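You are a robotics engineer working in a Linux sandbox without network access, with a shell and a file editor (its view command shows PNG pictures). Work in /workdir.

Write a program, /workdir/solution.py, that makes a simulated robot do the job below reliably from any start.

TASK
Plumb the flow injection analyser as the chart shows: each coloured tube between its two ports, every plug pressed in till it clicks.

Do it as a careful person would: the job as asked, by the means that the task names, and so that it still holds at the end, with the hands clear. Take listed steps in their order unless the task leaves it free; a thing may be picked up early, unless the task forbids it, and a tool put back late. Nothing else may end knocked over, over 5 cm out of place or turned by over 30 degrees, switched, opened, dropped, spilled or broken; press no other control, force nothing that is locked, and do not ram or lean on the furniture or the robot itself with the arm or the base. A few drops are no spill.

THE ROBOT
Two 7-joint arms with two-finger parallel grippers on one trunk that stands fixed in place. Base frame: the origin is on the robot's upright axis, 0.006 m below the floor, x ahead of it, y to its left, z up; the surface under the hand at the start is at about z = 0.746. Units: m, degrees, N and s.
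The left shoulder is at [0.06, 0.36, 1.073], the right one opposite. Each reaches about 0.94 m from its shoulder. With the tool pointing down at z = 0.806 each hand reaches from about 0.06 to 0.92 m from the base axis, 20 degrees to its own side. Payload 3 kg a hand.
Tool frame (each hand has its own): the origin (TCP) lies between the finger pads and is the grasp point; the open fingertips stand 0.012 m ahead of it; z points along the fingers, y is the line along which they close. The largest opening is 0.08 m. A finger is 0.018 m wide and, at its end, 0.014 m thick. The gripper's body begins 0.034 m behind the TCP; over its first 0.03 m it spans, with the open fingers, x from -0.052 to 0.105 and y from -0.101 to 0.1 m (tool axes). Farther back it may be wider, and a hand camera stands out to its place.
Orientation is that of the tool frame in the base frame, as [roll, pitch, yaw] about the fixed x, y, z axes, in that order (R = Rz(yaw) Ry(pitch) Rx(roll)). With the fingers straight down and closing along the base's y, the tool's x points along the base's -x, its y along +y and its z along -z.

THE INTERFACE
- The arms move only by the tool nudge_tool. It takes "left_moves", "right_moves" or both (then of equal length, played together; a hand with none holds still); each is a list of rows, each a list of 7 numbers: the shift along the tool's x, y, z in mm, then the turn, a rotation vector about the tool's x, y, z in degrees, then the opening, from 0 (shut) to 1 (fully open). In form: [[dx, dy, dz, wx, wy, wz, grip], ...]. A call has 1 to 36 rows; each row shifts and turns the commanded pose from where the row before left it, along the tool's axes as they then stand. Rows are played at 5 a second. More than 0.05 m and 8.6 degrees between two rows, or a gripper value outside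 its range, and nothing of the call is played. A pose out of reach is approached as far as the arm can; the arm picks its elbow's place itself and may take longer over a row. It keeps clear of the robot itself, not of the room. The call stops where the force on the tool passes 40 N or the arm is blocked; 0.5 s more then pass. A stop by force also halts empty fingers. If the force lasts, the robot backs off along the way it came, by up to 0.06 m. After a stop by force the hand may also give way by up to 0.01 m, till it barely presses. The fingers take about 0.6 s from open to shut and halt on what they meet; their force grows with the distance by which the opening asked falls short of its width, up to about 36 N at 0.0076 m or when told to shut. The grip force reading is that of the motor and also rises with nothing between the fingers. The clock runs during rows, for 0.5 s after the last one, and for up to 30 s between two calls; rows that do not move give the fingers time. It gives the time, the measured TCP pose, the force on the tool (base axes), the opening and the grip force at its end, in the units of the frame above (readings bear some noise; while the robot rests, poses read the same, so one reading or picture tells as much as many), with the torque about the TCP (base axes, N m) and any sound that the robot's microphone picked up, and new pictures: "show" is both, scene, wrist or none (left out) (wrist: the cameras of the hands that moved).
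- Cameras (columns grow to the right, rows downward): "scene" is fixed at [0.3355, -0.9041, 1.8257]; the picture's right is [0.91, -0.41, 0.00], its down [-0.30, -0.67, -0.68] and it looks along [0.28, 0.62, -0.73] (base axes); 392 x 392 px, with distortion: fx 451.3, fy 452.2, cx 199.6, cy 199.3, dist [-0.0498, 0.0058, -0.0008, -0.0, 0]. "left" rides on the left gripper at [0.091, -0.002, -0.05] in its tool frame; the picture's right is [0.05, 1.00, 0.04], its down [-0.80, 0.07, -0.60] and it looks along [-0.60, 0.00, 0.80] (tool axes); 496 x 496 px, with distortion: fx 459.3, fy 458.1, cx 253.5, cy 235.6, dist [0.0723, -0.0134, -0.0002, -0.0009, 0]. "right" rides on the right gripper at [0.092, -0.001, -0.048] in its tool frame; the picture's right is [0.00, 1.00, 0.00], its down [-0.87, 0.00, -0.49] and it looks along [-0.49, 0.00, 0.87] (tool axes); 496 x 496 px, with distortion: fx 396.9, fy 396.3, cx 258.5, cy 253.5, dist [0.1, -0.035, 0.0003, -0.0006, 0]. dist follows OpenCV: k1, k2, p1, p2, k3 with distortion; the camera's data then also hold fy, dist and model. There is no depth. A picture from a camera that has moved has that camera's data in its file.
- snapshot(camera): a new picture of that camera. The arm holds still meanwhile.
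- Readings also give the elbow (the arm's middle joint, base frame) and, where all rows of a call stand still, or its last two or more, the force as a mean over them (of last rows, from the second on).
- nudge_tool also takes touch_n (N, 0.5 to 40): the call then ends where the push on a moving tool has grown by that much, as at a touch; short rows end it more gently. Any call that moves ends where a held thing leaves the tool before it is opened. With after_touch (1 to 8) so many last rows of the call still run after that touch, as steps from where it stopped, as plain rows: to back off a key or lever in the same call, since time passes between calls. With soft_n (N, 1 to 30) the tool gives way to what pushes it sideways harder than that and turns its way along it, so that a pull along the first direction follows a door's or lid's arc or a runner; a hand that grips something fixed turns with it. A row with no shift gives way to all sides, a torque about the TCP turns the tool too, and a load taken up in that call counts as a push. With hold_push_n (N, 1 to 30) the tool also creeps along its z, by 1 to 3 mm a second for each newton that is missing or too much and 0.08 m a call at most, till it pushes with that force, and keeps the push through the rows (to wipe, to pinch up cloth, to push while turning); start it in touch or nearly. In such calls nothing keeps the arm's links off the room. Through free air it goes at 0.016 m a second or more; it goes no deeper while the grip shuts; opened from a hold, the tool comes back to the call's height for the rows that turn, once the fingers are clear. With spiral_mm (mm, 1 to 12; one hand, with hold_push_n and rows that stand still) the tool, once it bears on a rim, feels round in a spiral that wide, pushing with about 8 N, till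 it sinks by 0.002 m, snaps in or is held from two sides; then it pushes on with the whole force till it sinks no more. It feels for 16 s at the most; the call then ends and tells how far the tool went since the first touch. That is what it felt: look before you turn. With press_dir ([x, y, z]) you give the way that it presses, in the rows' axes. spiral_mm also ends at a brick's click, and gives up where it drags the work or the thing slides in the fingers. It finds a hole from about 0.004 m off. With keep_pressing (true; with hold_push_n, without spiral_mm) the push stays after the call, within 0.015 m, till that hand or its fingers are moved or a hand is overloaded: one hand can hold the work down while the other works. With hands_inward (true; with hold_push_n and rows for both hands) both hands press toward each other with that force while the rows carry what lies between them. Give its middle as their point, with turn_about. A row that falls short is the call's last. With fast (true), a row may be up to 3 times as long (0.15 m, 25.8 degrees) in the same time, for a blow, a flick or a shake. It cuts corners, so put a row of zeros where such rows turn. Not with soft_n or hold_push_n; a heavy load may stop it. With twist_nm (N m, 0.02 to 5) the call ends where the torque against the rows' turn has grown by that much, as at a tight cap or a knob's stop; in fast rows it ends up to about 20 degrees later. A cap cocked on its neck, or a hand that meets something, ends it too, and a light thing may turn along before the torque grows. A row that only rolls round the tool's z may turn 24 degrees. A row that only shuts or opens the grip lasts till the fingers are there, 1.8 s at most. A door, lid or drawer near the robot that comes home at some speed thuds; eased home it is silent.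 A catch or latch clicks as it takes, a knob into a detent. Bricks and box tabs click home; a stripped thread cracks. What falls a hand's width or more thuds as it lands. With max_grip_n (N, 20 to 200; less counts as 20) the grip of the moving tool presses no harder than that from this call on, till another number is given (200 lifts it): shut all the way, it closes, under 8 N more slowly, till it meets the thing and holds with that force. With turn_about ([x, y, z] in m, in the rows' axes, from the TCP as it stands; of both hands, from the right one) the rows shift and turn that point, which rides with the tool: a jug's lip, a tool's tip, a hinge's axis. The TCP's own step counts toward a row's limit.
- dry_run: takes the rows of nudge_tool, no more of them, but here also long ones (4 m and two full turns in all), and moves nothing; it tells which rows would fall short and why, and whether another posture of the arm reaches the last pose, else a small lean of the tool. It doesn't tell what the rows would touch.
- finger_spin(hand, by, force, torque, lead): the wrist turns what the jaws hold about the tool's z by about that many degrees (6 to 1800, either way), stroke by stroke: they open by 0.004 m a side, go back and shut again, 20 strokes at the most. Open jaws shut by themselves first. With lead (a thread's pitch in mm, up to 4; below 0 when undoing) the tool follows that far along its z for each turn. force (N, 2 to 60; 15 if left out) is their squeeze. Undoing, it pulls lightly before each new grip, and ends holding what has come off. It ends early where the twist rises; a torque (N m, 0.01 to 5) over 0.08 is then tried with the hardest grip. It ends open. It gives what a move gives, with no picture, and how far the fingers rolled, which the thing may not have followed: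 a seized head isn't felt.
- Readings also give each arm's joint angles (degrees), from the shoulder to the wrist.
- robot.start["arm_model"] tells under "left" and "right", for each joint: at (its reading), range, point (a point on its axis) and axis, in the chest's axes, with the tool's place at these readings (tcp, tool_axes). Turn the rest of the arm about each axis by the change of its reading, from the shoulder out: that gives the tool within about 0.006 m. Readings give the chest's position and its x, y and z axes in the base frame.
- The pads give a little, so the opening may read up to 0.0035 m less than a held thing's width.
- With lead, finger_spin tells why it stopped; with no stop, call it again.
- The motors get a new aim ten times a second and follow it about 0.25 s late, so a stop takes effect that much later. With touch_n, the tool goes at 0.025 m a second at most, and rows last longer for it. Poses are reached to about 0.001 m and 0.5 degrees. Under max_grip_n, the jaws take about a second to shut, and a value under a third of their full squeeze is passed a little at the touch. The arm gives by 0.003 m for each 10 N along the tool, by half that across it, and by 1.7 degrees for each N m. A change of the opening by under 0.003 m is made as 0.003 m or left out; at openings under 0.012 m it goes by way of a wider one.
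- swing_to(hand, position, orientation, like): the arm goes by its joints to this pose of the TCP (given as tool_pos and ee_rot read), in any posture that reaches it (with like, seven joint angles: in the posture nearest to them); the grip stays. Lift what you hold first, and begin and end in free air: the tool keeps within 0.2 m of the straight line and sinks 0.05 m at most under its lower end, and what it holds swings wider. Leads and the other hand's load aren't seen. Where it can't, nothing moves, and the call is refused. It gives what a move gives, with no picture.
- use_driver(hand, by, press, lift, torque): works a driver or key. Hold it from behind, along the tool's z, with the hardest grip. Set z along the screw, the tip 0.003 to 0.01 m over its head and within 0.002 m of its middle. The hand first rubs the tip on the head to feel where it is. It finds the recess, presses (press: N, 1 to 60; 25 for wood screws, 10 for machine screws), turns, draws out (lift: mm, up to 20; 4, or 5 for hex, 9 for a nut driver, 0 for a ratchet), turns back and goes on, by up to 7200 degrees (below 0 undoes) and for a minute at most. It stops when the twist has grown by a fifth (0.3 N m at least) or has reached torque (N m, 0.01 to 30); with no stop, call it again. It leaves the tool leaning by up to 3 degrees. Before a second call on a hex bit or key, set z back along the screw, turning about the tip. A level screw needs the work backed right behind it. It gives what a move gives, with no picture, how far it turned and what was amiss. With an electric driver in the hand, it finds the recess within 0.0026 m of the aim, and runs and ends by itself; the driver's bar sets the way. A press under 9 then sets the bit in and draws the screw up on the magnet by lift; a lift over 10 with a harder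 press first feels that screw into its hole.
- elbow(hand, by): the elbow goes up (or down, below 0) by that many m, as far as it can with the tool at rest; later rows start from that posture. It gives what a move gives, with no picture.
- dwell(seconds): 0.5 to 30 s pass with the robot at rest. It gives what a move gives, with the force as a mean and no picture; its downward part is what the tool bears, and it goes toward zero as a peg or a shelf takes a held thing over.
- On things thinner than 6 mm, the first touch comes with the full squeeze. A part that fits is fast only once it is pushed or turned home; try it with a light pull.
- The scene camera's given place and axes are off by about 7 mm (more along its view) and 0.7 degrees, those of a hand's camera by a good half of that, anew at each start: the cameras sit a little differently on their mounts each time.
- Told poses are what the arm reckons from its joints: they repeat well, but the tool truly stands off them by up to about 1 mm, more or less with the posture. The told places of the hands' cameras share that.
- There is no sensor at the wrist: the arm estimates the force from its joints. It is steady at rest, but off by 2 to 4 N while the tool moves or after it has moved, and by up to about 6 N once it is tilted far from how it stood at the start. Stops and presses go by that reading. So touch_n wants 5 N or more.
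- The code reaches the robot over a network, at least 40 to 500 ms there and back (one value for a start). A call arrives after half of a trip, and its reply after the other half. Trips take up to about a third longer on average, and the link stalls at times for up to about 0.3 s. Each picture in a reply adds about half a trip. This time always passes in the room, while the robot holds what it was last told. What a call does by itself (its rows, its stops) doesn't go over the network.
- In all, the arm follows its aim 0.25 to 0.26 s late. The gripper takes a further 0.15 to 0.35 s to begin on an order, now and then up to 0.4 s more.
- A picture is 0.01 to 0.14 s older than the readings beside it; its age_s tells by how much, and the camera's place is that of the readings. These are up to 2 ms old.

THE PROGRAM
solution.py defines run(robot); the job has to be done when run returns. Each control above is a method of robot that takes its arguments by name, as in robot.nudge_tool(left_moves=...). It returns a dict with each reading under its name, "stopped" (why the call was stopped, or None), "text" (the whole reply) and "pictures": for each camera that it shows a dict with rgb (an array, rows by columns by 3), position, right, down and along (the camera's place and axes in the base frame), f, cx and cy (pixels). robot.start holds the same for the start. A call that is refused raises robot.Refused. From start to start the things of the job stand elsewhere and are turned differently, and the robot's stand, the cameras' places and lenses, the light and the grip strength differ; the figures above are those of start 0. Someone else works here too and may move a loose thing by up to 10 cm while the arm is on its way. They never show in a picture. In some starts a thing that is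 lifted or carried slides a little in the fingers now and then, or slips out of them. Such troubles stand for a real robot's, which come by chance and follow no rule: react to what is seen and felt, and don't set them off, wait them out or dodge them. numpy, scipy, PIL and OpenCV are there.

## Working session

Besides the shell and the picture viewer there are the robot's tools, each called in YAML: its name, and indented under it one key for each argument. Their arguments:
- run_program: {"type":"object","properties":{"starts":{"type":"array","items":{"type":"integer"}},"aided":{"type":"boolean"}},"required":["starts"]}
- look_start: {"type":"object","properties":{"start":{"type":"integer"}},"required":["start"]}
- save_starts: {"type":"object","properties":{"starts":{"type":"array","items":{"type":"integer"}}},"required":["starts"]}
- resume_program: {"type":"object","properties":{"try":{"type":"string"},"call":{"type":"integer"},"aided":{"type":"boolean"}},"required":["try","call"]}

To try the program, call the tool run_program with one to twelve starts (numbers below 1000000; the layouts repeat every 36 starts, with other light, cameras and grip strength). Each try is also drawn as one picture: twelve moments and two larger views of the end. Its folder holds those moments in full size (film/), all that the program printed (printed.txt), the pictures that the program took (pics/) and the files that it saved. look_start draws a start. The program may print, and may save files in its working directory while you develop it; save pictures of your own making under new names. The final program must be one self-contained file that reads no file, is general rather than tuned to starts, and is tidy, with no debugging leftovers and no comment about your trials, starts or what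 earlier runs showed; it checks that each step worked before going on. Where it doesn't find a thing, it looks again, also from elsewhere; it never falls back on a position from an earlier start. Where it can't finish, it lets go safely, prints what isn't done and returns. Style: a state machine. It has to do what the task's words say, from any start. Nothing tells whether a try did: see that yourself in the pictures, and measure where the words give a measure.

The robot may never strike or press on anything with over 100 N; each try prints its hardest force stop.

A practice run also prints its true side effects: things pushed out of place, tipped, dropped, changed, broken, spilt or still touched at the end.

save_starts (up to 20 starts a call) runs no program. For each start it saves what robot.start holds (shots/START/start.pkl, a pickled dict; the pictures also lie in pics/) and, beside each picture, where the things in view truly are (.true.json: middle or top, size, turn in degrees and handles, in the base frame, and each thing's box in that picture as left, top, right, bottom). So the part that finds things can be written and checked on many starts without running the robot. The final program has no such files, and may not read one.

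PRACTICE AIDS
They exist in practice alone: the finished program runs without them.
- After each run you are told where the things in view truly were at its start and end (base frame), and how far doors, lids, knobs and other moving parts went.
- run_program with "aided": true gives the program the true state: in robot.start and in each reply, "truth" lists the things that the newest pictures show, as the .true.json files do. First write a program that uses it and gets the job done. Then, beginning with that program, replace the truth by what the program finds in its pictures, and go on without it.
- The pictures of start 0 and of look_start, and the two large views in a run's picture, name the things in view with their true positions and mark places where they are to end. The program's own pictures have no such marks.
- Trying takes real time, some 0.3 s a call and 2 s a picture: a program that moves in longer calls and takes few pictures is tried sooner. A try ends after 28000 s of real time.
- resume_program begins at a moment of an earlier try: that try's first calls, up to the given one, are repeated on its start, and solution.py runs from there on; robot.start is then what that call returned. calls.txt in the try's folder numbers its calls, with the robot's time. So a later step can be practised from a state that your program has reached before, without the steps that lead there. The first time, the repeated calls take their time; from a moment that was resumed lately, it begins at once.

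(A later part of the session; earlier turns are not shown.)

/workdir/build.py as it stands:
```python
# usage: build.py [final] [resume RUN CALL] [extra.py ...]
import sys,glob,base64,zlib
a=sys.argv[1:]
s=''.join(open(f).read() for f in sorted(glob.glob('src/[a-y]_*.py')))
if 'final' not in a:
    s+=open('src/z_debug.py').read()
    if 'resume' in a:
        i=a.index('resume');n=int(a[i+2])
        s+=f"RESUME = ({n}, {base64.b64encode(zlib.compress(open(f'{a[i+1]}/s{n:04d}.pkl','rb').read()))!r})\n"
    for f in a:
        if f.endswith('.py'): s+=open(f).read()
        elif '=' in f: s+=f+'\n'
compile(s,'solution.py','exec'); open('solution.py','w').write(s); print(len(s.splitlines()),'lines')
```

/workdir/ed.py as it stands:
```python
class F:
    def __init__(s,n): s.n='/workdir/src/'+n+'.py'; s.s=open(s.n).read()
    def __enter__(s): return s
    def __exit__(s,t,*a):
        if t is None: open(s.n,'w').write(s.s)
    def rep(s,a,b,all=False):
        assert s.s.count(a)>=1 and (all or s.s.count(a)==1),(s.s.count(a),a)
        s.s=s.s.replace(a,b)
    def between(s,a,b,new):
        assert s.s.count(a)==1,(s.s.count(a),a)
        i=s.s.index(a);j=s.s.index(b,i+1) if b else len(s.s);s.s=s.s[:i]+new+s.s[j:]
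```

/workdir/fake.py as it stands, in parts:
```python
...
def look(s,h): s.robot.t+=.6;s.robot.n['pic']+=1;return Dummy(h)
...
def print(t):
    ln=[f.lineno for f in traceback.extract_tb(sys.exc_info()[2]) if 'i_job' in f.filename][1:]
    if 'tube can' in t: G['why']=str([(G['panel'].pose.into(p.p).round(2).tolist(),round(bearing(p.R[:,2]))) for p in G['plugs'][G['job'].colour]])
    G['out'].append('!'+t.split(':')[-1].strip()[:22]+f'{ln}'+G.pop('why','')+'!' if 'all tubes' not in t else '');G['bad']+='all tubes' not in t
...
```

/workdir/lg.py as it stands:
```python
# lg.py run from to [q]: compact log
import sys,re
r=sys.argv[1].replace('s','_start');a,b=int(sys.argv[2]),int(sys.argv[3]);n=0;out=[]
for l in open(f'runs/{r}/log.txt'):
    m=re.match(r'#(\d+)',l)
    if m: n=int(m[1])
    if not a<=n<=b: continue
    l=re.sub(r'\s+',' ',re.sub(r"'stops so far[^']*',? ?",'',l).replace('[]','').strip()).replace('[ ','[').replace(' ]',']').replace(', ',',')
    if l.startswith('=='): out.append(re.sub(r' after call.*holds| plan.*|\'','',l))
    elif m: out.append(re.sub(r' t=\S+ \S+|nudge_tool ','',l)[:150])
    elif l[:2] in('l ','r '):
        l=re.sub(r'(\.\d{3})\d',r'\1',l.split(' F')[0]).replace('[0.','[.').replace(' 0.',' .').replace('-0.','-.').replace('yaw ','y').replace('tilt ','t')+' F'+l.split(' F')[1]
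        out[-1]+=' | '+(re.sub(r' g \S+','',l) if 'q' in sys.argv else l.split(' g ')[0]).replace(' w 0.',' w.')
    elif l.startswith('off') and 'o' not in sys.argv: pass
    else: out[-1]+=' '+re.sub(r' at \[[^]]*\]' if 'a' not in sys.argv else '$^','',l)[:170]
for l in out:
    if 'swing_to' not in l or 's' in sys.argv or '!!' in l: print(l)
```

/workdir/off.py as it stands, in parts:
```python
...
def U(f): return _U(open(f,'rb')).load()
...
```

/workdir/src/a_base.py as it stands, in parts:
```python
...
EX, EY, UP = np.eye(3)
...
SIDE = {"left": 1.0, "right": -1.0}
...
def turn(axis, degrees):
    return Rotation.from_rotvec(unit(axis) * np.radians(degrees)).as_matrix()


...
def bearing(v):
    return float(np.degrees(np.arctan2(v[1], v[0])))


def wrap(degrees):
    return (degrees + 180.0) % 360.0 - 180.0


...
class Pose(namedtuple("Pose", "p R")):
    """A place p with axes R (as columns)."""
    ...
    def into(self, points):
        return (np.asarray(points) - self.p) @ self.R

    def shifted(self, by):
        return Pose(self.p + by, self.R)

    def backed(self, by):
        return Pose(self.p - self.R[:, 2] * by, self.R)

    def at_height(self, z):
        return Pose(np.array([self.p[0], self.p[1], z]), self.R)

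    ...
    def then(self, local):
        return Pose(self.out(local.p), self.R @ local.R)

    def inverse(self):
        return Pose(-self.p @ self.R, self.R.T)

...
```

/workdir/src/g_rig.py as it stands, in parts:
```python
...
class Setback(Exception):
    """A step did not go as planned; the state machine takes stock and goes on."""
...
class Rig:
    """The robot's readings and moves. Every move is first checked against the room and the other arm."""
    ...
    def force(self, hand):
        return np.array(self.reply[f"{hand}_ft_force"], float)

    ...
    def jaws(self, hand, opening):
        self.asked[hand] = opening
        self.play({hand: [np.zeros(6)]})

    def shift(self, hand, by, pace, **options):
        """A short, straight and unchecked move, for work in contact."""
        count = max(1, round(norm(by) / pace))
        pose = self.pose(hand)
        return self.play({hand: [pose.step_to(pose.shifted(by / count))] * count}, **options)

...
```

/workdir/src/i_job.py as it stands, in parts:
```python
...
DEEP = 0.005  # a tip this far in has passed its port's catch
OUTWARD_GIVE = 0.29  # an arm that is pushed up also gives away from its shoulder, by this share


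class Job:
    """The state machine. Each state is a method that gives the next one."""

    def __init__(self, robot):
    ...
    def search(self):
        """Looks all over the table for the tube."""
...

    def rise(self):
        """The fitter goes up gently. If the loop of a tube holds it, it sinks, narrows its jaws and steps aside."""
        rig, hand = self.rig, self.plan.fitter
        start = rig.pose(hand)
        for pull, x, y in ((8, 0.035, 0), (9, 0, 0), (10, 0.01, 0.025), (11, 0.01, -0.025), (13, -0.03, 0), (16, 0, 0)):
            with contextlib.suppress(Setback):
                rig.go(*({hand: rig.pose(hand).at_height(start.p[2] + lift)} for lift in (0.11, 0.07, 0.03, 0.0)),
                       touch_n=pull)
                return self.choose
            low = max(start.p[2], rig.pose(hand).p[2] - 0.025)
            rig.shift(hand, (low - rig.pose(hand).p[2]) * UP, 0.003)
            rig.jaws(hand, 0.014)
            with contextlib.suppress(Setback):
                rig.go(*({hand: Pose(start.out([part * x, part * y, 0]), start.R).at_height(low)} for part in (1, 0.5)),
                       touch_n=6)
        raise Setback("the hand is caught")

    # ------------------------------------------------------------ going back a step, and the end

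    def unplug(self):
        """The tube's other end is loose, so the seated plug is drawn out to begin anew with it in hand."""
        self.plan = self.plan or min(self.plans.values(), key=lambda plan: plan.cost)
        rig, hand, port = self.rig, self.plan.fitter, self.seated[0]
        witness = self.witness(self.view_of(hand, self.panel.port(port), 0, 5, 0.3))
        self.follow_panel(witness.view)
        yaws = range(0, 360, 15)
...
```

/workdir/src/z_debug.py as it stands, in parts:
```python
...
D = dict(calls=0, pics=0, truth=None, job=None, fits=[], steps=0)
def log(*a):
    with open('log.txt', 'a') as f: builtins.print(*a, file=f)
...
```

```bash
cd /workdir && cat t_cross.py off.py mv.py; ls runs/020_start19 | head -5; ls runs/020_start19/v*.pkl | sed 's/.*\///' | tr '\n' ' '
```

```text
from off import *
def cross(views,palettes,colours,plug,port,scale):
    height=plug.p[2]-BODY_HALF*scale-port[2]
    disc=level_grid((-.009,.0091),(-.009,.0091),0,.001).reshape(-1,3); disc=disc[norm(disc)<.0085]
    space=port+disc+np.multiply.outer(np.arange(.0015,height,.001),UP)[:,None]
    body=Body(plug,[scale*np.outer([-1,1],[.85*BODY_RADIUS,.85*BODY_RADIUS,BODY_HALF])])
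    seen,unknown=[],[]
    for v in views:
        like={c:palettes[v.hand].likeness(cv2.GaussianBlur(v.rgb.astype(np.float32),(0,0),.7),c,0) for c in TINTS}
        like={c:v.sample(space,l)*v.shows(space)>.5 for c,l in like.items()}
        hid=np.any([b.hides(v.eye.p,space.reshape(-1,3)) for b in (*v.bodies,body)],0).reshape(space.shape[:2])
        seen.append([like[c]&~hid for c in colours]); unknown.append(hid|~v.shows(space)|np.any(list(like.values()),0))
    seen=np.array(seen)
    one=seen.any(0)&np.all(unknown,0); both=seen.all(0); own=seen[0]&np.all(unknown,0)
    return one.sum((1,2)),both.sum((1,2)),own.sum((1,2)),space,own.any(0)
if __name__=='__main__':
  ims=[];N=0
  for r in sorted(glob.glob('runs/'+sys.argv[1]),key=lambda s:int(s.split('start')[1])):
    fits=U(r+'/fits.pkl'); ss=sorted(int(f[-8:-4]) for f in glob.glob(r+'/s[0-9]*.pkl'))
    for rec in fits:
        if rec['state']!='line_up': continue
        n=rec['views'][0][0]; d,_=U(f"{r}/s{min(s for s in ss if s>n):04d}.pkl"); P=d['panel']; N+=1
        ws=witnesses(r,rec,d); cols=[c for c in TINTS if d['progress'].get(c) and c!=rec['colour']]
        if not cols: continue
        one,both,own,space,m=cross([w.view for w in ws],d['palettes'],cols,rec['guess'],P.port(d['seat'].port),P.scale)
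        if one.max()>3:
            k=one.argmax(); print(r[5:],n,rec['colour'],cols[k],one[k],'both',both[k],'own',own[k],(1000*(space[m].mean(0)-P.port(d['seat'].port))).round() if m.any() else '')
            ims+=[label(draw(w,rec['guess'].shifted(-.008*UP),200,.035*w.view.focal[0]/norm(w.view.eye.p-rec['guess'].p),dots=False)[::-1,::-1].copy(),f'{r[14:]} {n} {cols[k]}\n{one[k]} {both[k]} {own[k]}') for w in ws]
  print(N); save(tile(ims[:64],8))
import glob,pickle,time,re,os,sys
MODS=sorted(f for f in glob.glob('/workdir/src/[a-y]_*.py'))
for _f in MODS: exec(compile(open(_f).read(),_f,'exec'))
from PIL import Image
np.set_printoptions(precision=4,suppress=True,linewidth=200)
S7=[0,1,2,3,5,6,7,9,15,16,20,22]
def L(f): return pickle.load(open(f,'rb'))
def load7(s):
    pv,fx,tz=L(f'v/cal{s}.pkl')
    fs=sorted(glob.glob(f'runs/007_start{s}/*.pkl'))
    V=[View(L(f),h,fx[h]) for f in fs for h in [f.split('_')[-1][:-4]] if h in fx]
    return V,Panel(pv),tz
def save(im,f='v/a.png'): Image.fromarray(np.clip(im,0,255).astype(np.uint8)).save(f)
def rect(v,pose,xr,yr,res,grid=0.02):
    g=pose.out(level_grid(xr,yr,0,res)); im=np.ascontiguousarray(v.sample(g)*v.shows(g)[...,None]).astype(np.uint8)
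    if grid:
        ov=im.copy()
        for t in np.arange(np.ceil(yr[0]/grid)*grid,yr[1],grid):
            u=int(round((t-yr[0])/res)); cv2.line(ov,(u,0),(u,9999),(0,255,255),1); cv2.putText(im,f'{t*1000:.0f}',(u,10),0,0.35,(255,0,0))
        for t in np.arange(np.ceil(xr[0]/grid)*grid,xr[1],grid):
            u=int(round((t-xr[0])/res)); cv2.line(ov,(0,u),(9999,u),(0,255,255),1); cv2.putText(im,f'{t*1000:.0f}',(0,u),0,0.35,(255,0,0))
        im=cv2.addWeighted(im,.8,ov,.2,0)
    return im
def tile(ims,cols):
    ims=[np.dstack([i]*3) if i.ndim==2 else i for i in ims]
    ims=ims+[ims[0]*0]*(-len(ims)%cols)
    return np.vstack([np.hstack(ims[i:i+cols]) for i in range(0,len(ims),cols)])
def tool_of(st,h): return Pose(np.array(st[h+'_tool_pos']),Rotation.from_euler('xyz',st[h+'_ee_rot'],degrees=True).as_matrix())

def draw(w,plug,size=360,half=None,others=(),dots=True):
    v=w.view; c=v.project(plug.p+plug.R[:,2]*.004); half=half or max(12,0.026*v.focal[0]/norm(plug.p-v.eye.p))
    k=size/2/half; M=np.array([[k,0,size/2-k*c[0]],[0,k,size/2-k*c[1]]])
    im=cv2.warpAffine(v.rgb,M,(size,size),flags=cv2.INTER_CUBIC)
    if not dots: return im
    for q,col in [(o,(255,255,0)) for o in others]+[(plug,None)]:
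        P=w.outline(q.p[None],q.R[None,:,2])[0][0]; wt=w.weights(q.p,q.R[:,2])
        for u,x in zip(v.project(P)*k+M[:,2],wt): cv2.circle(im,tuple(np.clip(u,-999,999).round().astype(int).tolist()),1 if col else 2,col or ((0,255,0) if x else (255,0,255)),-1)
    return im
def label(im,t):
    for i,l in enumerate(t.split('\n')):
        cv2.putText(im,l,(3,12+13*i),0,0.42,(0,0,0),3);cv2.putText(im,l,(3,12+13*i),0,0.42,(255,255,255),1)
    return im
class _U(pickle.Unpickler):
    def persistent_load(self,n): return None if n=='_robot' else globals()[n]
def U(f): return _U(open(f,'rb')).load()
def state_of(run): return U(sorted(glob.glob(run+'/s[0-9]*.pkl'))[-1])[0]
def witnesses(run,rec,st):
    ws=[]
    for n,eye in rec['views']:
        v=U(f'{run}/v{n:04d}.pkl'); v.eye=eye; ws.append((AirWitness if rec['kind'] in('hang','swung') else Witness)(v,st['palettes'][v.hand],rec['colour'],st['panel'].scale))
    return ws
def moves(run):
    f=open(run+'/moves.pkl','rb');out=[]
    while True:
        try: out.append(_U(f).load())
        except EOFError: return out
if os.environ.get('ONE'):
    def relocate(ws,g):
        r=fit_plug(ws[:1],g,SWUNG,4);return r._replace(plug=sharpen(ws[:1],r.plug,0))
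# mv.py size cols run:call ...
from off import *
sz,cols=int(sys.argv[1]),int(sys.argv[2]);ims=[]
for a in sys.argv[3:]:
    if ':' in a: r,a=a.split(':'); r=r if '_' in r else r.replace('s','_start')
    a=min((int(f[-8:-4]) for f in glob.glob(f'runs/{r}/v*.pkl')),key=lambda n:abs(n-int(a)));v=U(f'runs/{r}/v{int(a):04d}.pkl'); ims.append(label(cv2.resize(v.rgb,(sz,sz),interpolation=cv2.INTER_AREA),f'{r} {a}{v.hand[0]}'))
save(tile(ims,cols))
calls.txt
film
film.png
fits.pkl
log.txt
v0002.pkl v0003.pkl v0006.pkl v0008.pkl v0011.pkl v0014.pkl v0016.pkl v0018.pkl v0020.pkl v0024.pkl v0025.pkl v0028.pkl v0029.pkl v0031.pkl v0034.pkl v0045.pkl v0048.pkl v0058.pkl v0064.pkl v0071.pkl v0073.pkl v0080.pkl v0083.pkl v0084.pkl v0105.pkl v0108.pkl v0115.pkl v0118.pkl v0119.pkl v0145.pkl v0149.pkl v0159.pkl v0162.pkl v0171.pkl v0173.pkl v0176.pkl v0178.pkl v0185.pkl v0188.pkl v0189.pkl v0212.pkl v0215.pkl v0222.pkl v0225.pkl v0226.pkl v0252.pkl v0255.pkl v0268.pkl v0270.pkl v0273.pkl v0275.pkl v0284.pkl v0287.pkl v0297.pkl v0299.pkl v0302.pkl v0304.pkl v0311.pkl v0314.pkl v0315.pkl v0337.pkl v0340.pkl v0348.pkl v0351.pkl v0352.pkl v0375.pkl v0378.pkl v0387.pkl v0390.pkl v0398.pkl v0400.pkl v0403.pkl v0405.pkl v0413.pkl v0416.pkl v0417.pkl v0438.pkl v0441.pkl v0449.pkl v0452.pkl v0453.pkl v0468.pkl v0469.pkl v0491.pkl v0494.pkl v0504.pkl v0506.pkl v0509.pkl v0511.pkl v0521.pkl v0524.pkl v0533.pkl v0538.pkl v0544.pkl v0546.pkl v0554.pkl v0557.pkl v0558.pkl v0581.pkl v0584.pkl v0591.pkl v0594.pkl v0595.pkl v0621.pkl v0625.pkl v0636.pkl v0639.pkl v0647.pkl v0649.pkl v0652.pkl v0654.pkl v0662.pkl v0665.pkl v0666.pkl v0720.pkl v0730.pkl v0737.pkl v0745.pkl v0747.pkl v0763.pkl v0768.pkl v0774.pkl v0776.pkl v0786.pkl v0789.pkl v0797.pkl v0799.pkl v0802.pkl v0804.pkl v0812.pkl v0815.pkl v0816.pkl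 v0839.pkl v0842.pkl v0852.pkl v0855.pkl v0856.pkl v0880.pkl v0883.pkl v0892.pkl v0895.pkl v0903.pkl v0905.pkl v0908.pkl v0910.pkl v0918.pkl v0921.pkl v0922.pkl v0944.pkl v0947.pkl v0955.pkl v0958.pkl v0959.pkl v0984.pkl v0986.pkl v0991.pkl v0993.pkl 
```

```bash
cd /workdir && python mv.py 496 2 020s19:662 665 666 720
```

```text
(no output)
```

View /workdir/v/a.png

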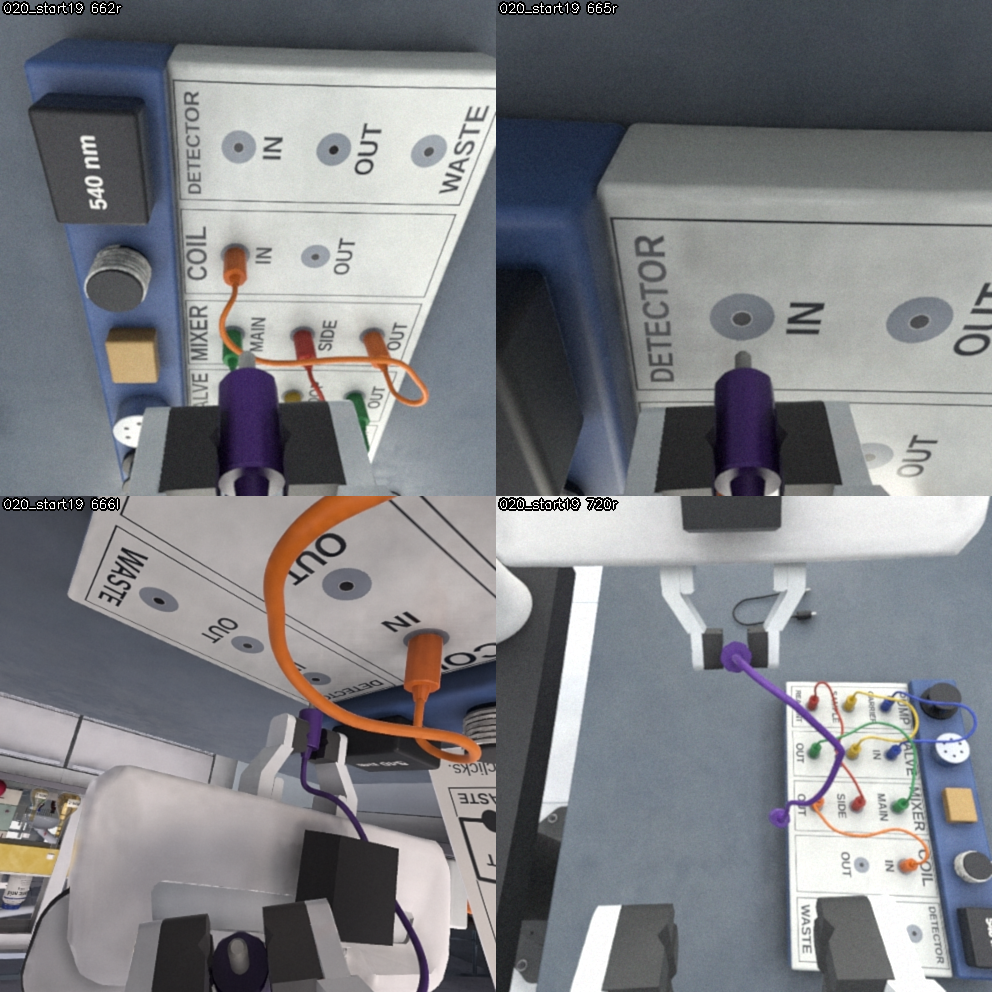

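```bash
cd /workdir && cat x3.py; echo ------; cat x4.py; ls runs/020_start19/s06*.pkl; sed -n 684,690p runs/020_start19/calls.txt | cut -c1-200; for s in "0 866 876" "1 714 731" "15 756 764" "17 681 689" "18 575 595"; do set -- $s; python lg.py 020s$1 $2 $3 | sed 's/\["stopped in row \([0-9]*\)[^|]*|/STOP \1 |/' | cut -c1-150; echo; done
```

```text
STOP = lambda j, n: n in ('take_stock', 'inspect') and bool([j.rig.look(h) for h in HANDS])
------
def EXPERIMENT(job):
    rig = job.rig; h = job.plan.fitter; start = rig.pose(h)
    def lift(n):
        r = rig.shift(h, (start.p[2] + .11 - rig.pose(h).p[2]) * UP, .018, touch_n=n); [rig.look(x) for x in HANDS]; return r
    [rig.look(x) for x in HANDS]
    if lift(9):
        rig.shift(h, -.015 * UP, .003); rig.jaws(h, .014); [rig.look(x) for x in HANDS]
        if lift(9) and lift(9): lift(9)
runs/020_start19/s0601.pkl
runs/020_start19/s0611.pkl
runs/020_start19/s0614.pkl
runs/020_start19/s0615.pkl
runs/020_start19/s0631.pkl
runs/020_start19/s0643.pkl
runs/020_start19/s0656.pkl
runs/020_start19/s0664.pkl
runs/020_start19/s0672.pkl
runs/020_start19/s0683.pkl
runs/020_start19/s0686.pkl
684 1056.4 s nudge_tool
685 1057.6 s nudge_tool
686 1059.3 s nudge_tool
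687 1061.5 s nudge_tool
688 1063.8 s nudge_tool
689 1065.0 s nudge_tool
690 1067.1 s nudge_tool
#866 3 | r [.627 -.167 .837] y75 t4.5 F[0.3,-0.3,0.1] w.021
#867 1 | r [.627 -.167 .836] y75 t4.5 F[0.6,0.3,-0.4] w.0394
== black rise {left: (front,[4.9,0.0,14.4],12)}
#868 10 {'touch_n': 8} STOP 4 | r [.628 -.166 .857] y74 t4.3 F[3.2,2.7,-2.9] w.0394
#869 7 | r [.627 -.167 .836] y75 t4.8 F[-0.1,0.3,0.9] w.0397
#870 1 | r [.627 -.167 .836] y75 t4.8 F[-0.1,0.0,1.0] w.0136
#871 5 {'touch_n': 6} | r [.618 -.200 .836] y75 t4.6 F[0.9,2.4,-0.7] w.0138
#872 10 {'touch_n': 9} STOP 6 | r [.618 -.199 .886] y75 t4.6 F[3.1,2.7,-4.2] w.0141
#873 8 | r [.618 -.200 .863] y75 t4.6 F[0.3,-1.1,-1.6] w.0136
#874 1 | r [.618 -.200 .863] y75 t4.6 F[0.3,-1.1,-1.8] w.0136
#875 5 {'touch_n': 6} | r [.627 -.167 .861] y75 t4.1 F[1.5,-0.2,-0.4] w.0136
#876 8 {'touch_n': 10} | r [.627 -.168 .945] y75 t4.1 F[0.0,-0.7,-0.9] w.0136
== black hand_over {left: (front,[4.9,0.0,14.4],12)}

#714 3 | r [.680 -.012 .829] y90 t1.4 F[0.4,1.0,-1.3] w.0213
#715 1 | r [.680 -.012 .829] y90 t1.4 F[0.3,1.1,-1.0] w.0403
== purple rise {left: (front,[4.9,0.0,14.3],12)}
#716 10 {'touch_n': 8} STOP 4 | r [.679 -.013 .852] y90 t1.2 F[-1.2,0.1,-3.7] w.0403
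#717 8 | r [.680 -.013 .830] y90 t1.4 F[-0.1,0.2,1.2] w.0403
#718 1 | r [.680 -.013 .831] y90 t1.4 F[0.0,0.6,1.1] w.0143
#719 5 {'touch_n': 6} | r [.679 -.047 .829] y90 t1.4 F[0.9,0.7,0.4] w.0143
#720 10 {'touch_n': 9} STOP 4 | r [.678 -.047 .847] y90 t.8 F[-1.7,1.3,-3.3] w.0143
#721 6 | r [.680 -.047 .830] y90 t1.1 F[1.3,0.2,-0.2] w.0143
#722 1 | r [.680 -.047 .830] y90 t1.1 F[1.5,0.1,-0.3] w.0143
#723 5 {'touch_n': 6} | r [.681 -.012 .829] y90 t1.6 F[0.7,0.9,-0.7] w.0143
#724 10 {'touch_n': 10} STOP 4 | r [.679 -.013 .854] y90 t1.1 F[-1.3,-0.2,-5.3] w.0143
#725 8 | r [.680 -.013 .831] y90 t1.6 F[0.6,0.3,1.3] w.0143
#726 1 | r [.680 -.012 .831] y90 t1.6 F[0.5,0.2,1.1] w.0143
#727 5 {'touch_n': 6} STOP 4 | r [.667 -.018 .830] y90 t1.7 F[5.4,1.4,-1.0] w.015
#728 10 {'touch_n': 11} | r [.667 -.018 .939] y90 t1.6 F[1.0,1.1,-0.5] w.0143
== purple hand_over {left: (front,[4.9,0.0,14.3],12)}
#729 27 | l [.681 .101 .906] y-94 t47.9 F[-2.6,-1.7,-0.7] w.0123 | r [.679 -.032 .983] y-90 t57.8 F[-2.7,-2.5,-0.2] w.0304
#730 look right fit72 locate v[730] 0.94 [0.95] d=[-0.3 -0.1 0.8] lean=[-2.8 0.5] tilt 55.3
#731 9 | r [.681 .042 1.038] y-90 t55.1 F[-2.2,-1.9,-1.0] w.0304

#756 3 | r [.620 -.082 .819] y-52 t.5 F[0.1,-0.7,-1.7] w.0206
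#757 1 | r [.621 -.082 .820] y-52 t.5 F[3.2,1.2,-1.8] w.0392
== purple rise {}
#758 10 {'touch_n': 8} STOP 3 | r [.620 -.082 .832] y-52 t.4 F[-0.9,-0.4,-0.2] w.0397
#759 4 | r [.620 -.083 .819] y-52 t.4 F[-1.1,-1.5,0.7] w.0397
#760 1 | r [.620 -.083 .819] y-52 t.4 F[-0.8,-1.3,0.3] w.0138
#761 5 {'touch_n': 6} | r [.599 -.053 .821] y-52 t.7 F[0.2,-0.8,0.4] w.0138
#762 10 {'touch_n': 9} | r [.599 -.054 .929] y-52 t.7 F[-0.1,0.0,0.6] w.0138
== purple next_tube {}
== black pick {}
#763 4 | l [.681 .047 .934] y-110 t43.9 F[0.7,0.8,1.7] w.08 | r [.599 -.054 .934] y-52 t.7 F[-0.6,-1.2,1.4] w.0138
#764 15 | l [.588 .388 .977] y-99 t13.8 F[-1.8,1.3,-1.4] w.08 | r [.499 -.361 1.102] y40 t.3 F[0.2,0.6,0.5] w.0138

#681 3 | l [.746 -.010 .836] y-90 t.7 F[-0.2,1.2,0.0] w.0213
#682 1 | l [.746 -.010 .836] y-90 t.7 F[-0.3,1.2,0.0] w.0403
== purple rise {right: (front,[4.9,0.0,14.2],12)}
#683 10 {'touch_n': 8} STOP 6 | l [.744 -.011 .882] y-90 t1.2 F[-0.2,1.6,-1.5] w.0403
#684 8 | l [.746 -.011 .858] y-90 t.6 F[0.4,0.7,1.5] w.0403
#685 1 | l [.746 -.011 .858] y-90 t.6 F[0.3,0.5,1.5] w.0143
#686 5 {'touch_n': 6} | l [.746 .024 .857] y-90 t.6 F[-0.4,0.4,2.2] w.0143
#687 8 {'touch_n': 9} | l [.745 .024 .945] y-90 t.6 F[1.1,0.7,0.4] w.0143
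== purple hand_over {right: (front,[4.9,0.0,14.2],12)}
#688 27 | l [.745 .008 .991] y90 t57.9 F[-0.8,0.7,0.5] w.0302 | r [.747 -.125 .913] y94 t48.0 F[1.1,-0.2,-1.7] w.0122
#689 look left fit69 locate v[689] 0.95 [0.98] d=[2.7 1.2 -2.] lean=[-2.2 -0.2] tilt 55.9

#575 3 | r [.739 -.084 .822] y60 t2.4 F[0.5,0.7,-1.1] w.0207
#576 1 | r [.739 -.084 .822] y60 t2.4 F[0.5,0.7,-1.1] w.0394
== orange rise {left: (front,[4.9,0.0,14.3],12)}
#577 10 {'touch_n': 8} STOP 5 | r [.739 -.085 .862] y60 t2.2 F[0.4,1.4,-3.6] w.0394
#578 8 | r [.739 -.084 .838] y60 t2.4 F[0.6,-0.2,1.5] w.0394
#579 1 | r [.739 -.084 .838] y60 t2.4 F[0.6,-0.1,1.5] w.0137
#580 5 {'touch_n': 6} | r [.722 -.115 .837] y60 t2.3 F[1.9,1.2,-0.2] w.0137
#581 9 {'touch_n': 9} STOP 3 | r [.721 -.114 .848] y60 t1.7 F[0.1,2.0,-2.6] w.0137
#582 8 | r [.722 -.115 .825] y60 t2.4 F[0.5,0.1,0.4] w.0137
#583 1 | r [.722 -.115 .825] y60 t2.4 F[0.4,0.0,0.4] w.0137
#584 5 {'touch_n': 6} | r [.738 -.084 .823] y60 t2.4 F[0.3,-1.5,-0.9] w.0137
#585 10 {'touch_n': 10} STOP 5 | r [.737 -.083 .865] y60 t2.1 F[-0.5,1.3,-4.6] w.0137
#586 8 | r [.739 -.083 .841] y60 t2.3 F[0.2,1.6,1.3] w.0137
#587 1 | r [.739 -.083 .841] y60 t2.3 F[0.2,1.7,1.3] w.0137
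#588 5 {'touch_n': 6} | r [.712 -.080 .839] y60 t2.3 F[0.7,0.8,0.2] w.0137
#589 9 {'touch_n': 11} STOP 4 | r [.712 -.080 .865] y60 t2.1 F[0.1,1.4,-3.9] w.0137
#590 8 | r [.712 -.080 .842] y60 t2.5 F[0.0,1.0,1.6] w.0137
#591 1 | r [.713 -.080 .842] y60 t2.5 F[0.1,1.0,1.5] w.0137
#592 6 {'touch_n': 6} | r [.755 -.105 .840] y60 t2.5 F[-0.2,1.8,0.4] w.0137
#593 9 {'touch_n': 13} | r [.755 -.105 .933] y60 t2.5 F[1.0,-0.2,-0.5] w.0137
== orange hand_over {left: (front,[4.9,0.0,14.3],12)}
#594 24 | l [.741 .030 .899] y-94 t48.2 F[2.4,0.7,0.5] w.0125 | r [.739 -.101 .976] y-90 t57.6 F[-0.2,1.9,-2.2] w.0296
#595 look right fit60 locate v[595] 0.63 [0.67] d=[3.6 -0.6 -4.1] lean=[-5.1 0.8] tilt 52.7 TRUE err [-0.5 -2.5 4.3] tilt 57
```

```bash
cd /workdir && for s in "0 868" "1 716" "17 683" "18 577" "19 687"; do set -- $s; ls runs/020_start$1/v*.pkl | sed 's/.*v0*//;s/.pkl//' | awk -v n=$2 '$1<n{a=$1} END{print a}'; done; python mv.py 496 2 020s0:849 020s1:696 020s17:663 020s18:557
```

```text
848
694
662
555
666
```

View /workdir/v/a.png

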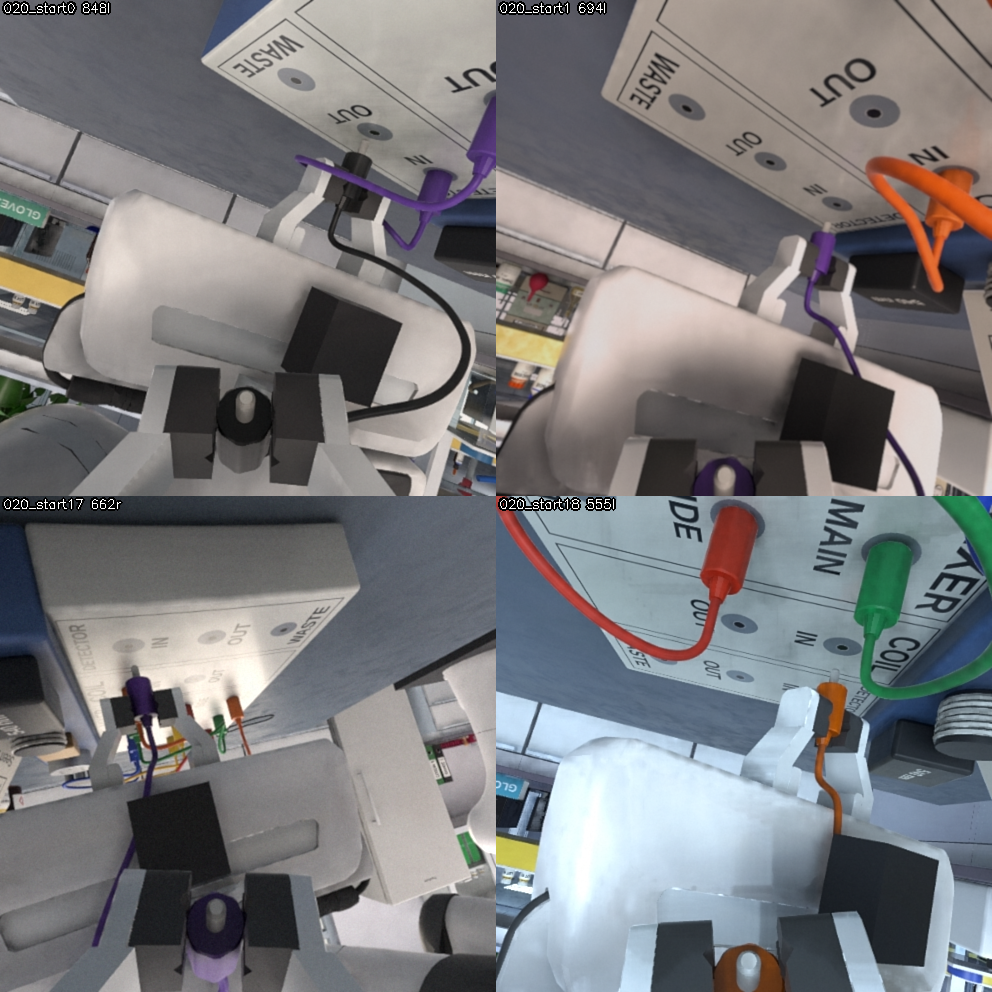

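```bash
cd /workdir && cat > /tmp/e.py <<'EOF'
from ed import F
with F('i_job') as f:
    f.between('    def rise(self):', '    # ------------------------------------------------------------ going back', '''    def rise(self):
        """The fitter goes up gently. If a tube holds it, it sinks and narrows its jaws, and the hands step aside."""
        rig, hand, helper = self.rig, self.plan.fitter, self.plan.helper
        start, waiting = rig.pose(hand), rig.pose(helper)
        for pull, x, y, swing in SIDESTEPS:
            with contextlib.suppress(Setback):
                rig.go(*({hand: rig.pose(hand).at_height(start.p[2] + lift)} for lift in (0.11, 0.07, 0.03, 0.0)),
                       touch_n=pull)
                return self.choose
            low = start.at_height(max(start.p[2], rig.pose(hand).p[2] - 0.025))
            rig.shift(hand, (low.p[2] - rig.pose(hand).p[2]) * UP, 0.003)
            rig.jaws(hand, 0.014)
            for each, pose, step in ((helper, waiting, [0, swing, 0]), (hand, low, [x, y, 0])):
                with contextlib.suppress(Setback):
                    rig.go(*({each: pose.shifted(part * start.R @ step)} for part in (1, 0.7, 0.4)), touch_n=6)
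        raise Setback("the hand is caught")

''')
    f.rep('''OUTWARD_GIVE = 0.29  # an arm that is pushed up also gives away from its shoulder, by this share
''','''OUTWARD_GIVE = 0.29  # an arm that is pushed up also gives away from its shoulder, by this share

# Ways out of a tube's loop: the pull allowed, then the fitter's step along its x and y, and the helper's along that y.
SIDESTEPS = ((8, 0.035, 0, 0.055), (9, 0, 0, -0.055), (10, 0.01, -0.025, 0.07), (11, 0.01, 0.025, -0.07),
             (13, -0.03, 0, 0), (16, 0, 0, 0))
''')
EOF
PYTHONPATH=. python /tmp/e.py && grep -n "def rise" -A 20 src/i_job.py | head -30
cat > x5.py <<'EOF'
_go = Rig.go
def go(self, *a, **k):
    try: return _go(self, *a, **k)
    finally:
        if D['state'] == 'rise':
            self.look(D['job'].plan.helper); log('     F', self.force('left'), self.force('right'))
Rig.go = go
STOP = lambda j, n: n in ('take_stock', 'hand_over')
EOF
python build.py resume runs/020_start19 686 x5.py
```

```text
680:    def rise(self):
681-        """The fitter goes up gently. If a tube holds it, it sinks and narrows its jaws, and the hands step aside."""
682-        rig, hand, helper = self.rig, self.plan.fitter, self.plan.helper
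683-        start, waiting = rig.pose(hand), rig.pose(helper)
684-        for pull, x, y, swing in SIDESTEPS:
685-            with contextlib.suppress(Setback):
686-                rig.go(*({hand: rig.pose(hand).at_height(start.p[2] + lift)} for lift in (0.11, 0.07, 0.03, 0.0)),
687-                       touch_n=pull)
688-                return self.choose
689-            low = start.at_height(max(start.p[2], rig.pose(hand).p[2] - 0.025))
690-            rig.shift(hand, (low.p[2] - rig.pose(hand).p[2]) * UP, 0.003)
691-            rig.jaws(hand, 0.014)
692-            for each, pose, step in ((helper, waiting, [0, swing, 0]), (hand, low, [x, y, 0])):
693-                with contextlib.suppress(Setback):
694-                    rig.go(*({each: pose.shifted(part * start.R @ step)} for part in (1, 0.7, 0.4)), touch_n=6)
695-        raise Setback("the hand is caught")
696-
697-    # ------------------------------------------------------------ going back a step, and the end
698-
699-    def unplug(self):
700-        """The tube's other end is loose, so the seated plug is drawn out to begin anew with it in hand."""
2173 lines
```

resume_program:
  try: "020_start19"
  call: 686
  aided: true

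```text
start 19: the program ran to its end; ended at 1085 s after 18 calls; force stops 0; side effects: fi purple a is still touched; picture: runs/021_start19/film.png
truly, at the start (base frame, m): blue tube middle [0.678, -0.342, 0.742]; blue luer plug middle [0.729, -0.292, 0.746], turned -65.0 degrees; blue luer plug middle [0.75, -0.335, 0.746], turned -65.0 degrees; yellow tube middle [0.456, -0.283, 0.742]; yellow luer plug middle [0.5, -0.226, 0.746], turned -58.0 degrees; yellow luer plug middle [0.526, -0.267, 0.746], turned -57.0 degrees; red tube middle [0.755, 0.179, 0.742]; red luer plug middle [0.803, 0.188, 0.746], turned -69.0 degrees; red luer plug middle [0.82, 0.143, 0.746], turned -69.0 degrees; green tube middle [0.529, 0.238, 0.742]; green luer plug middle [0.59, 0.277, 0.746], turned -78.0 degrees; green luer plug middle [0.6, 0.23, 0.746], turned -78.0 degrees; orange tube middle [0.554, -0.266, 0.742]; orange luer plug middle [0.61, -0.217, 0.746], turned -95.0 degrees; orange luer plug middle [0.606, -0.265, 0.746], turned -95.0 degrees; purple tube middle [0.624, 0.352, 0.742]
truly, at the end (base frame, m): blue tube middle [0.673, 0.099, 0.839]; blue luer plug middle [0.644, 0.144, 0.792], turned 46.0 degrees; blue luer plug middle [0.64, 0.077, 0.792], turned -109.0 degrees; yellow tube middle [0.63, 0.11, 0.819]; yellow luer plug middle [0.592, 0.08, 0.792], turned 161.0 degrees; yellow luer plug middle [0.596, 0.147, 0.792], turned 40.0 degrees; red tube middle [0.568, 0.092, 0.825]; red luer plug middle [0.588, 0.014, 0.793], turned 38.0 degrees; green tube middle [0.612, 0.068, 0.828]; green luer plug middle [0.636, 0.01, 0.793], turned 165.0 degrees; green luer plug middle [0.545, 0.083, 0.792], turned 41.0 degrees; orange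 tube middle [0.581, -0.022, 0.834]; orange luer plug middle [0.632, -0.057, 0.793], turned -15.0 degrees; orange luer plug middle [0.54, 0.016, 0.793], turned 141.0 degrees; purple tube middle [0.661, -0.105, 0.877]; purple luer plug middle [0.617, -0.046, 0.906], turned -92.0 degrees
```

```bash
cd /workdir; cut -c1-175 runs/021_start19/log.txt | sed 's/\["stopped in row \([0-9]*\).*/STOP \1/; s/ q\[.*//'; python mv.py 400 3 021s19:688 692 694 696 700 702
```

```text
== purple rise after call 686 t=1059.3 holds {'left': ('front', [4.9, 0.0, 14.2], 12)} plan (np.float64(2.0), 'right', [((4, 0), 90, 0), ((3, 1), -58, 0)])
#687 t=1061.5 [1528s] nudge_tool 10 {'touch_n': 8} STOP 4
     r [ 0.6268 -0.1251  0.8522] yaw 90 tilt 1.1 F[-4.8, -0.1, -3.1] w 0.0395 g 0.1
#688 look left
     F [ 1.1 -1.7  2.8] [-4.8 -0.1 -3.1]
#689 t=1064.0 [1537s] nudge_tool 8  
     r [ 0.6288 -0.1242  0.8286] yaw 90 tilt 1.5 F[-1.9, 0.0, 2.4] w 0.0395 g 0.1
#690 t=1065.2 [1541s] nudge_tool 1  
     r [ 0.6288 -0.1242  0.8281] yaw 90 tilt 1.5 F[-2.4, 1.4, 2.3] w 0.0135 g 0.0
#691 t=1067.4 [1547s] nudge_tool 7 {'touch_n': 6} STOP 4
     l [ 0.5315 -0.0345  0.9036] yaw -54 tilt 47.9 F[0.2, -1.5, 2.5] w 0.0122 g 28.5
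#692 look left
     F [ 0.2 -1.5  2.5] [-3.7  1.   0.2]
#693 t=1069.8 [1555s] nudge_tool 5 {'touch_n': 6} STOP 5
     r [ 0.6268 -0.1513  0.8257] yaw 90 tilt 0.8 F[-3.2, 1.0, -0.3] w 0.0135 g 0.0
#694 look left
     F [ 0.7 -1.9  3. ] [-3.2  1.  -0.3]
#695 t=1071.5 [1561s] nudge_tool 10 {'touch_n': 9} STOP 3
     r [ 0.6257 -0.1512  0.829 ] yaw 90 tilt 0.8 F[-5.3, 2.3, -4.1] w 0.0135 g 0.0
#696 look left
     F [ 1.2 -2.1  2.2] [-5.3  2.3 -4.1]
#697 t=1072.7 [1565s] nudge_tool 1  
     r [ 0.6266 -0.1509  0.8282] yaw 90 tilt 1.0 F[-5.3, 3.1, -3.1] w 0.0135 g 0.0
#698 t=1073.5 [1567s] nudge_tool 1  
     r [ 0.6266 -0.1509  0.8282] yaw 90 tilt 1.0 F[-5.4, 3.1, -3.0] w 0.0135 g 0.0
#699 t=1077.3 [1579s] nudge_tool 8 {'touch_n': 6} 
     l [ 0.6098 -0.034   0.9036] yaw -54 tilt 48.0 F[-1.8, -0.4, 2.6] w 0.0122 g 29.1
#700 look left
     F [-1.8 -0.4  2.6] [-1.4  1.4  0. ]
#701 t=1079.4 [1584s] nudge_tool 5 {'touch_n': 6} 
     r [ 0.6279 -0.1248  0.8266] yaw 89 tilt 1.6 F[0.0, -1.3, 1.8] w 0.0135 g 0.1
#702 look left
     F [-1.8 -0.4  2.5] [ 0.  -1.3  1.8]
#703 t=1084.7 [1595s] nudge_tool 10 {'touch_n': 10} 
     r [ 0.6277 -0.1243  0.9379] yaw 89 tilt 1.5 F[-1.2, 0.1, 0.1] w 0.0135 g 0.2
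#704 look left
     F [-1.7 -0.5  2.8] [-1.2  0.1  0.1]
== purple hand_over after call 704 t=1084.7 holds {'left': ('front', [4.9, 0.0, 14.2], 12)} plan (np.float64(2.0), 'right', [((4, 0), 90, 0), ((3, 1), -58, 0)])
END 1596.2421071529388
```

View /workdir/v/a.png

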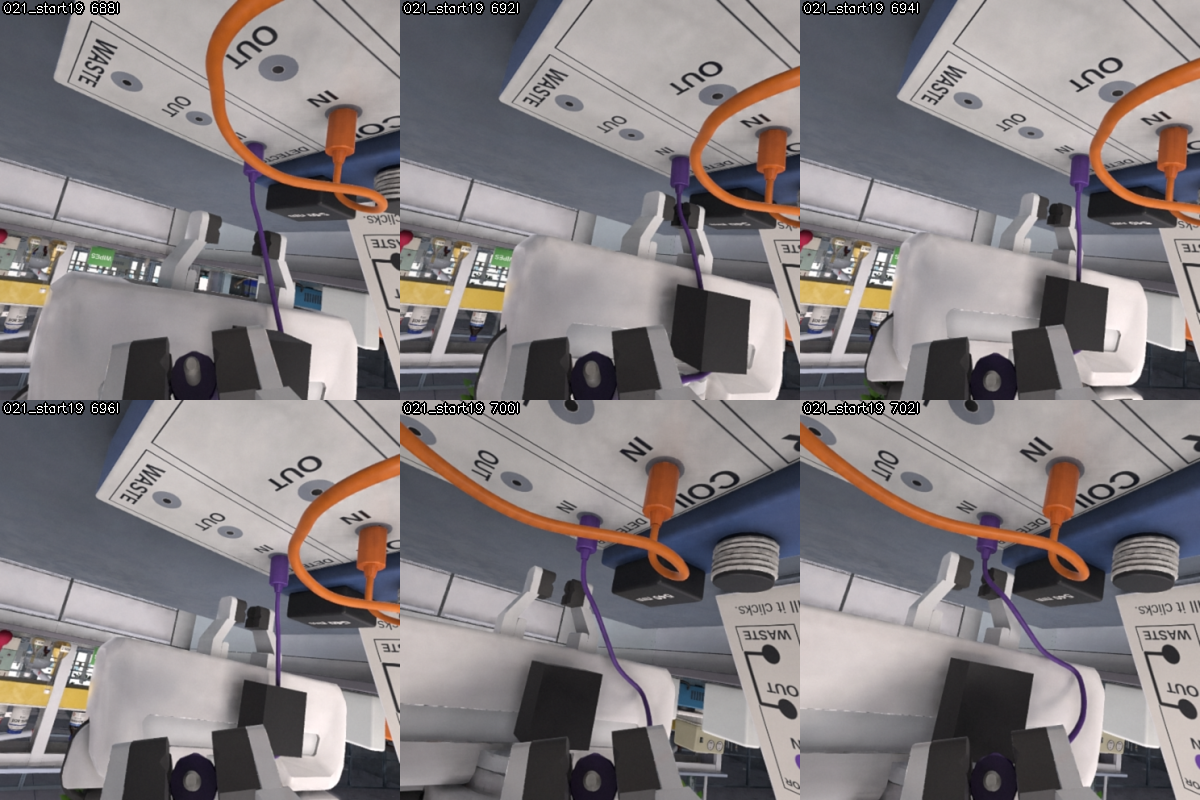

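```bash
cd /workdir && cat > t_hook.py <<'EOF'
from off import *
rows=[]
for r in sorted(glob.glob('runs/'+sys.argv[1])):
    log=open(r+'/log.txt').read()
    for f in sorted(glob.glob(r+'/s[0-9]*.pkl')):
        n=int(f[-8:-4])
        if f'rise after call {n} ' not in log: continue
        d,_=U(f); p=d['plan']; rig=d['rig']
        if p.helper not in d['holds']: continue
        a=rig.pose(p.fitter); plug=rig.pose(p.helper).then(d['holds'][p.helper].grip.inverse())
        hooked='stopped' in re.search(rf'^#{n+1} t=.*',log,re.M)[0]
        rows.append((round(1000*a.into(plug.p)[1]*SIDE[p.fitter]),r[5:],d['colour'],p.fitter,(1000*a.into(plug.p)).round(),(1000*a.into(plug.backed(.05).p)).round(),'HOOK'*hooked))
for x in sorted(rows,key=lambda x:x[0]):
    if x[-1]: print(*x)
print(sorted(x[0] for x in rows))
EOF
python t_hook.py '020*'
```

```text
-78 020_start18 orange right [-68.  78. -78.] [ -42.   45. -105.] HOOK
-65 020_start1 purple right [-79.  65. -80.] [ -46.   38. -107.] HOOK
-65 020_start19 purple right [-79.  65. -78.] [ -47.   38. -105.] HOOK
-64 020_start0 black right [-86.  64. -73.] [ -53.   41. -103.] HOOK
-1 020_start17 purple left [-99.  -1. -82.] [ -57.   -2. -108.] HOOK
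[-85, -84, -82, -82, -78, -77, -77, -77, -77, -76, -75, -75, -75, -72, -70, -70, -69, -68, -66, -66, -65, -65, -64, -64, -64, -64, -64, -64, -60, -59, -59, -59, -59, -59, -58, -58, -58, -58, -58, -58, -58, -58, -58, -58, -58, -58, -58, -57, -57, -57, -57, -57, -57, -57, -57, -57, -57, -57, -56, -56, -56, -56, -56, -56, -56, -51, -50, -50, -35, -34, -33, -33, -27, -25, -25, -2, -1, -1, -1, -1, 0, 1, 1, 34, 51]
```

```bash
cd /workdir && cat > /tmp/e.py <<'EOF'
from ed import F
with F('i_job') as f:
    f.between('    def rise(self):', '    # ------------------------------------------------------------ going back', '''    def rise(self):
        """The fitter goes up gently. If a tube holds it, it sinks, narrows its jaws and steps aside.

        The tube in hand may hang over the fitter's cable box, so the helper then swings its end past that box.
        """
        rig, hand = self.rig, self.plan.fitter
        start, waiting = rig.pose(hand), rig.pose(self.plan.helper)
        behind = wrap(bearing(-start.R[:, 0]) - bearing(waiting.p - start.p))
        for pull, x, y, past in SIDESTEPS:
            with contextlib.suppress(Setback):
                rig.go(*({hand: rig.pose(hand).at_height(start.p[2] + lift)} for lift in (0.11, 0.07, 0.03, 0.0)),
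                       touch_n=pull)
                return self.choose
            low = start.at_height(max(start.p[2], rig.pose(hand).p[2] - 0.025))
            rig.shift(hand, (low.p[2] - rig.pose(hand).p[2]) * UP, 0.003)
            rig.jaws(hand, 0.014)
            swing, parts = behind + past * np.copysign(1, behind), (1, 0.75, 0.5)
            orbit = [Pose(start.p + turn(UP, part * swing) @ (waiting.p - start.p), waiting.R) for part in parts]
            for choices in ([{helper: pose} for helper in self.holds for pose in orbit],
                            [{hand: low.shifted(part * start.R @ [x, y, 0])} for part in parts]):
                with contextlib.suppress(Setback):
                    rig.go(*choices, touch_n=6)
        raise Setback("the hand is caught")

''')
    f.between('# Ways out of a tube', '\n\nclass Job', '''# Ways out of a tube's loop: the pull allowed, the fitter's step along its x and y, and the helper's swing.
SIDESTEPS = ((8, 0.035, 0, 12), (9, 0, 0, -25), (10, 0.01, 0.025, 30), (11, 0.01, -0.025, -35),
             (13, -0.03, 0, 30), (16, 0, 0, 0))
''')
EOF
PYTHONPATH=. python /tmp/e.py && sed -n 1,20p src/i_job.py && python build.py resume runs/020_start19 686 x5.py "STOP=lambda j,n: n in ('take_stock','bring_second')"
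```

```text
# ---------------------------------------------------------------- the job

IN_FINGERS = ((0.002, 0.0006, 0.002, 6, 1.5), (0.0035, 0.001, 0.0045, 20, 2.5))  # as gripped, and if it has slid
ON_TABLE = ((0.0015, 0.002, 0.002, 6, 6), (0.007, 0.004, 0.004, 25, 8))  # lying flat, and if it is propped up
HOVER = 0.012  # the tip's height over the port while it is looked at
SETBACKS_A_TUBE, ROUNDS, TRIES_A_STEP, TRIES_A_PORT, STROKES_A_PORT = 12, 4, 3, 4, 6
TIME_LIMIT = 6000.0  # seconds, after which no further tube is begun
LIGHT_PUSH, CATCH_PUSH, FULL_PUSH = 11.0, 17.0, 31.0  # newtons
DEEP = 0.005  # a tip this far in has passed its port's catch
OUTWARD_GIVE = 0.29  # an arm that is pushed up also gives away from its shoulder, by this share

# Ways out of a tube's loop: the pull allowed, the fitter's step along its x and y, and the helper's swing.
SIDESTEPS = ((8, 0.035, 0, 12), (9, 0, 0, -25), (10, 0.01, 0.025, 30), (11, 0.01, -0.025, -35),
             (13, -0.03, 0, 30), (16, 0, 0, 0))


class Job:
    """The state machine. Each state is a method that gives the next one."""

    def __init__(self, robot):
2181 lines
```

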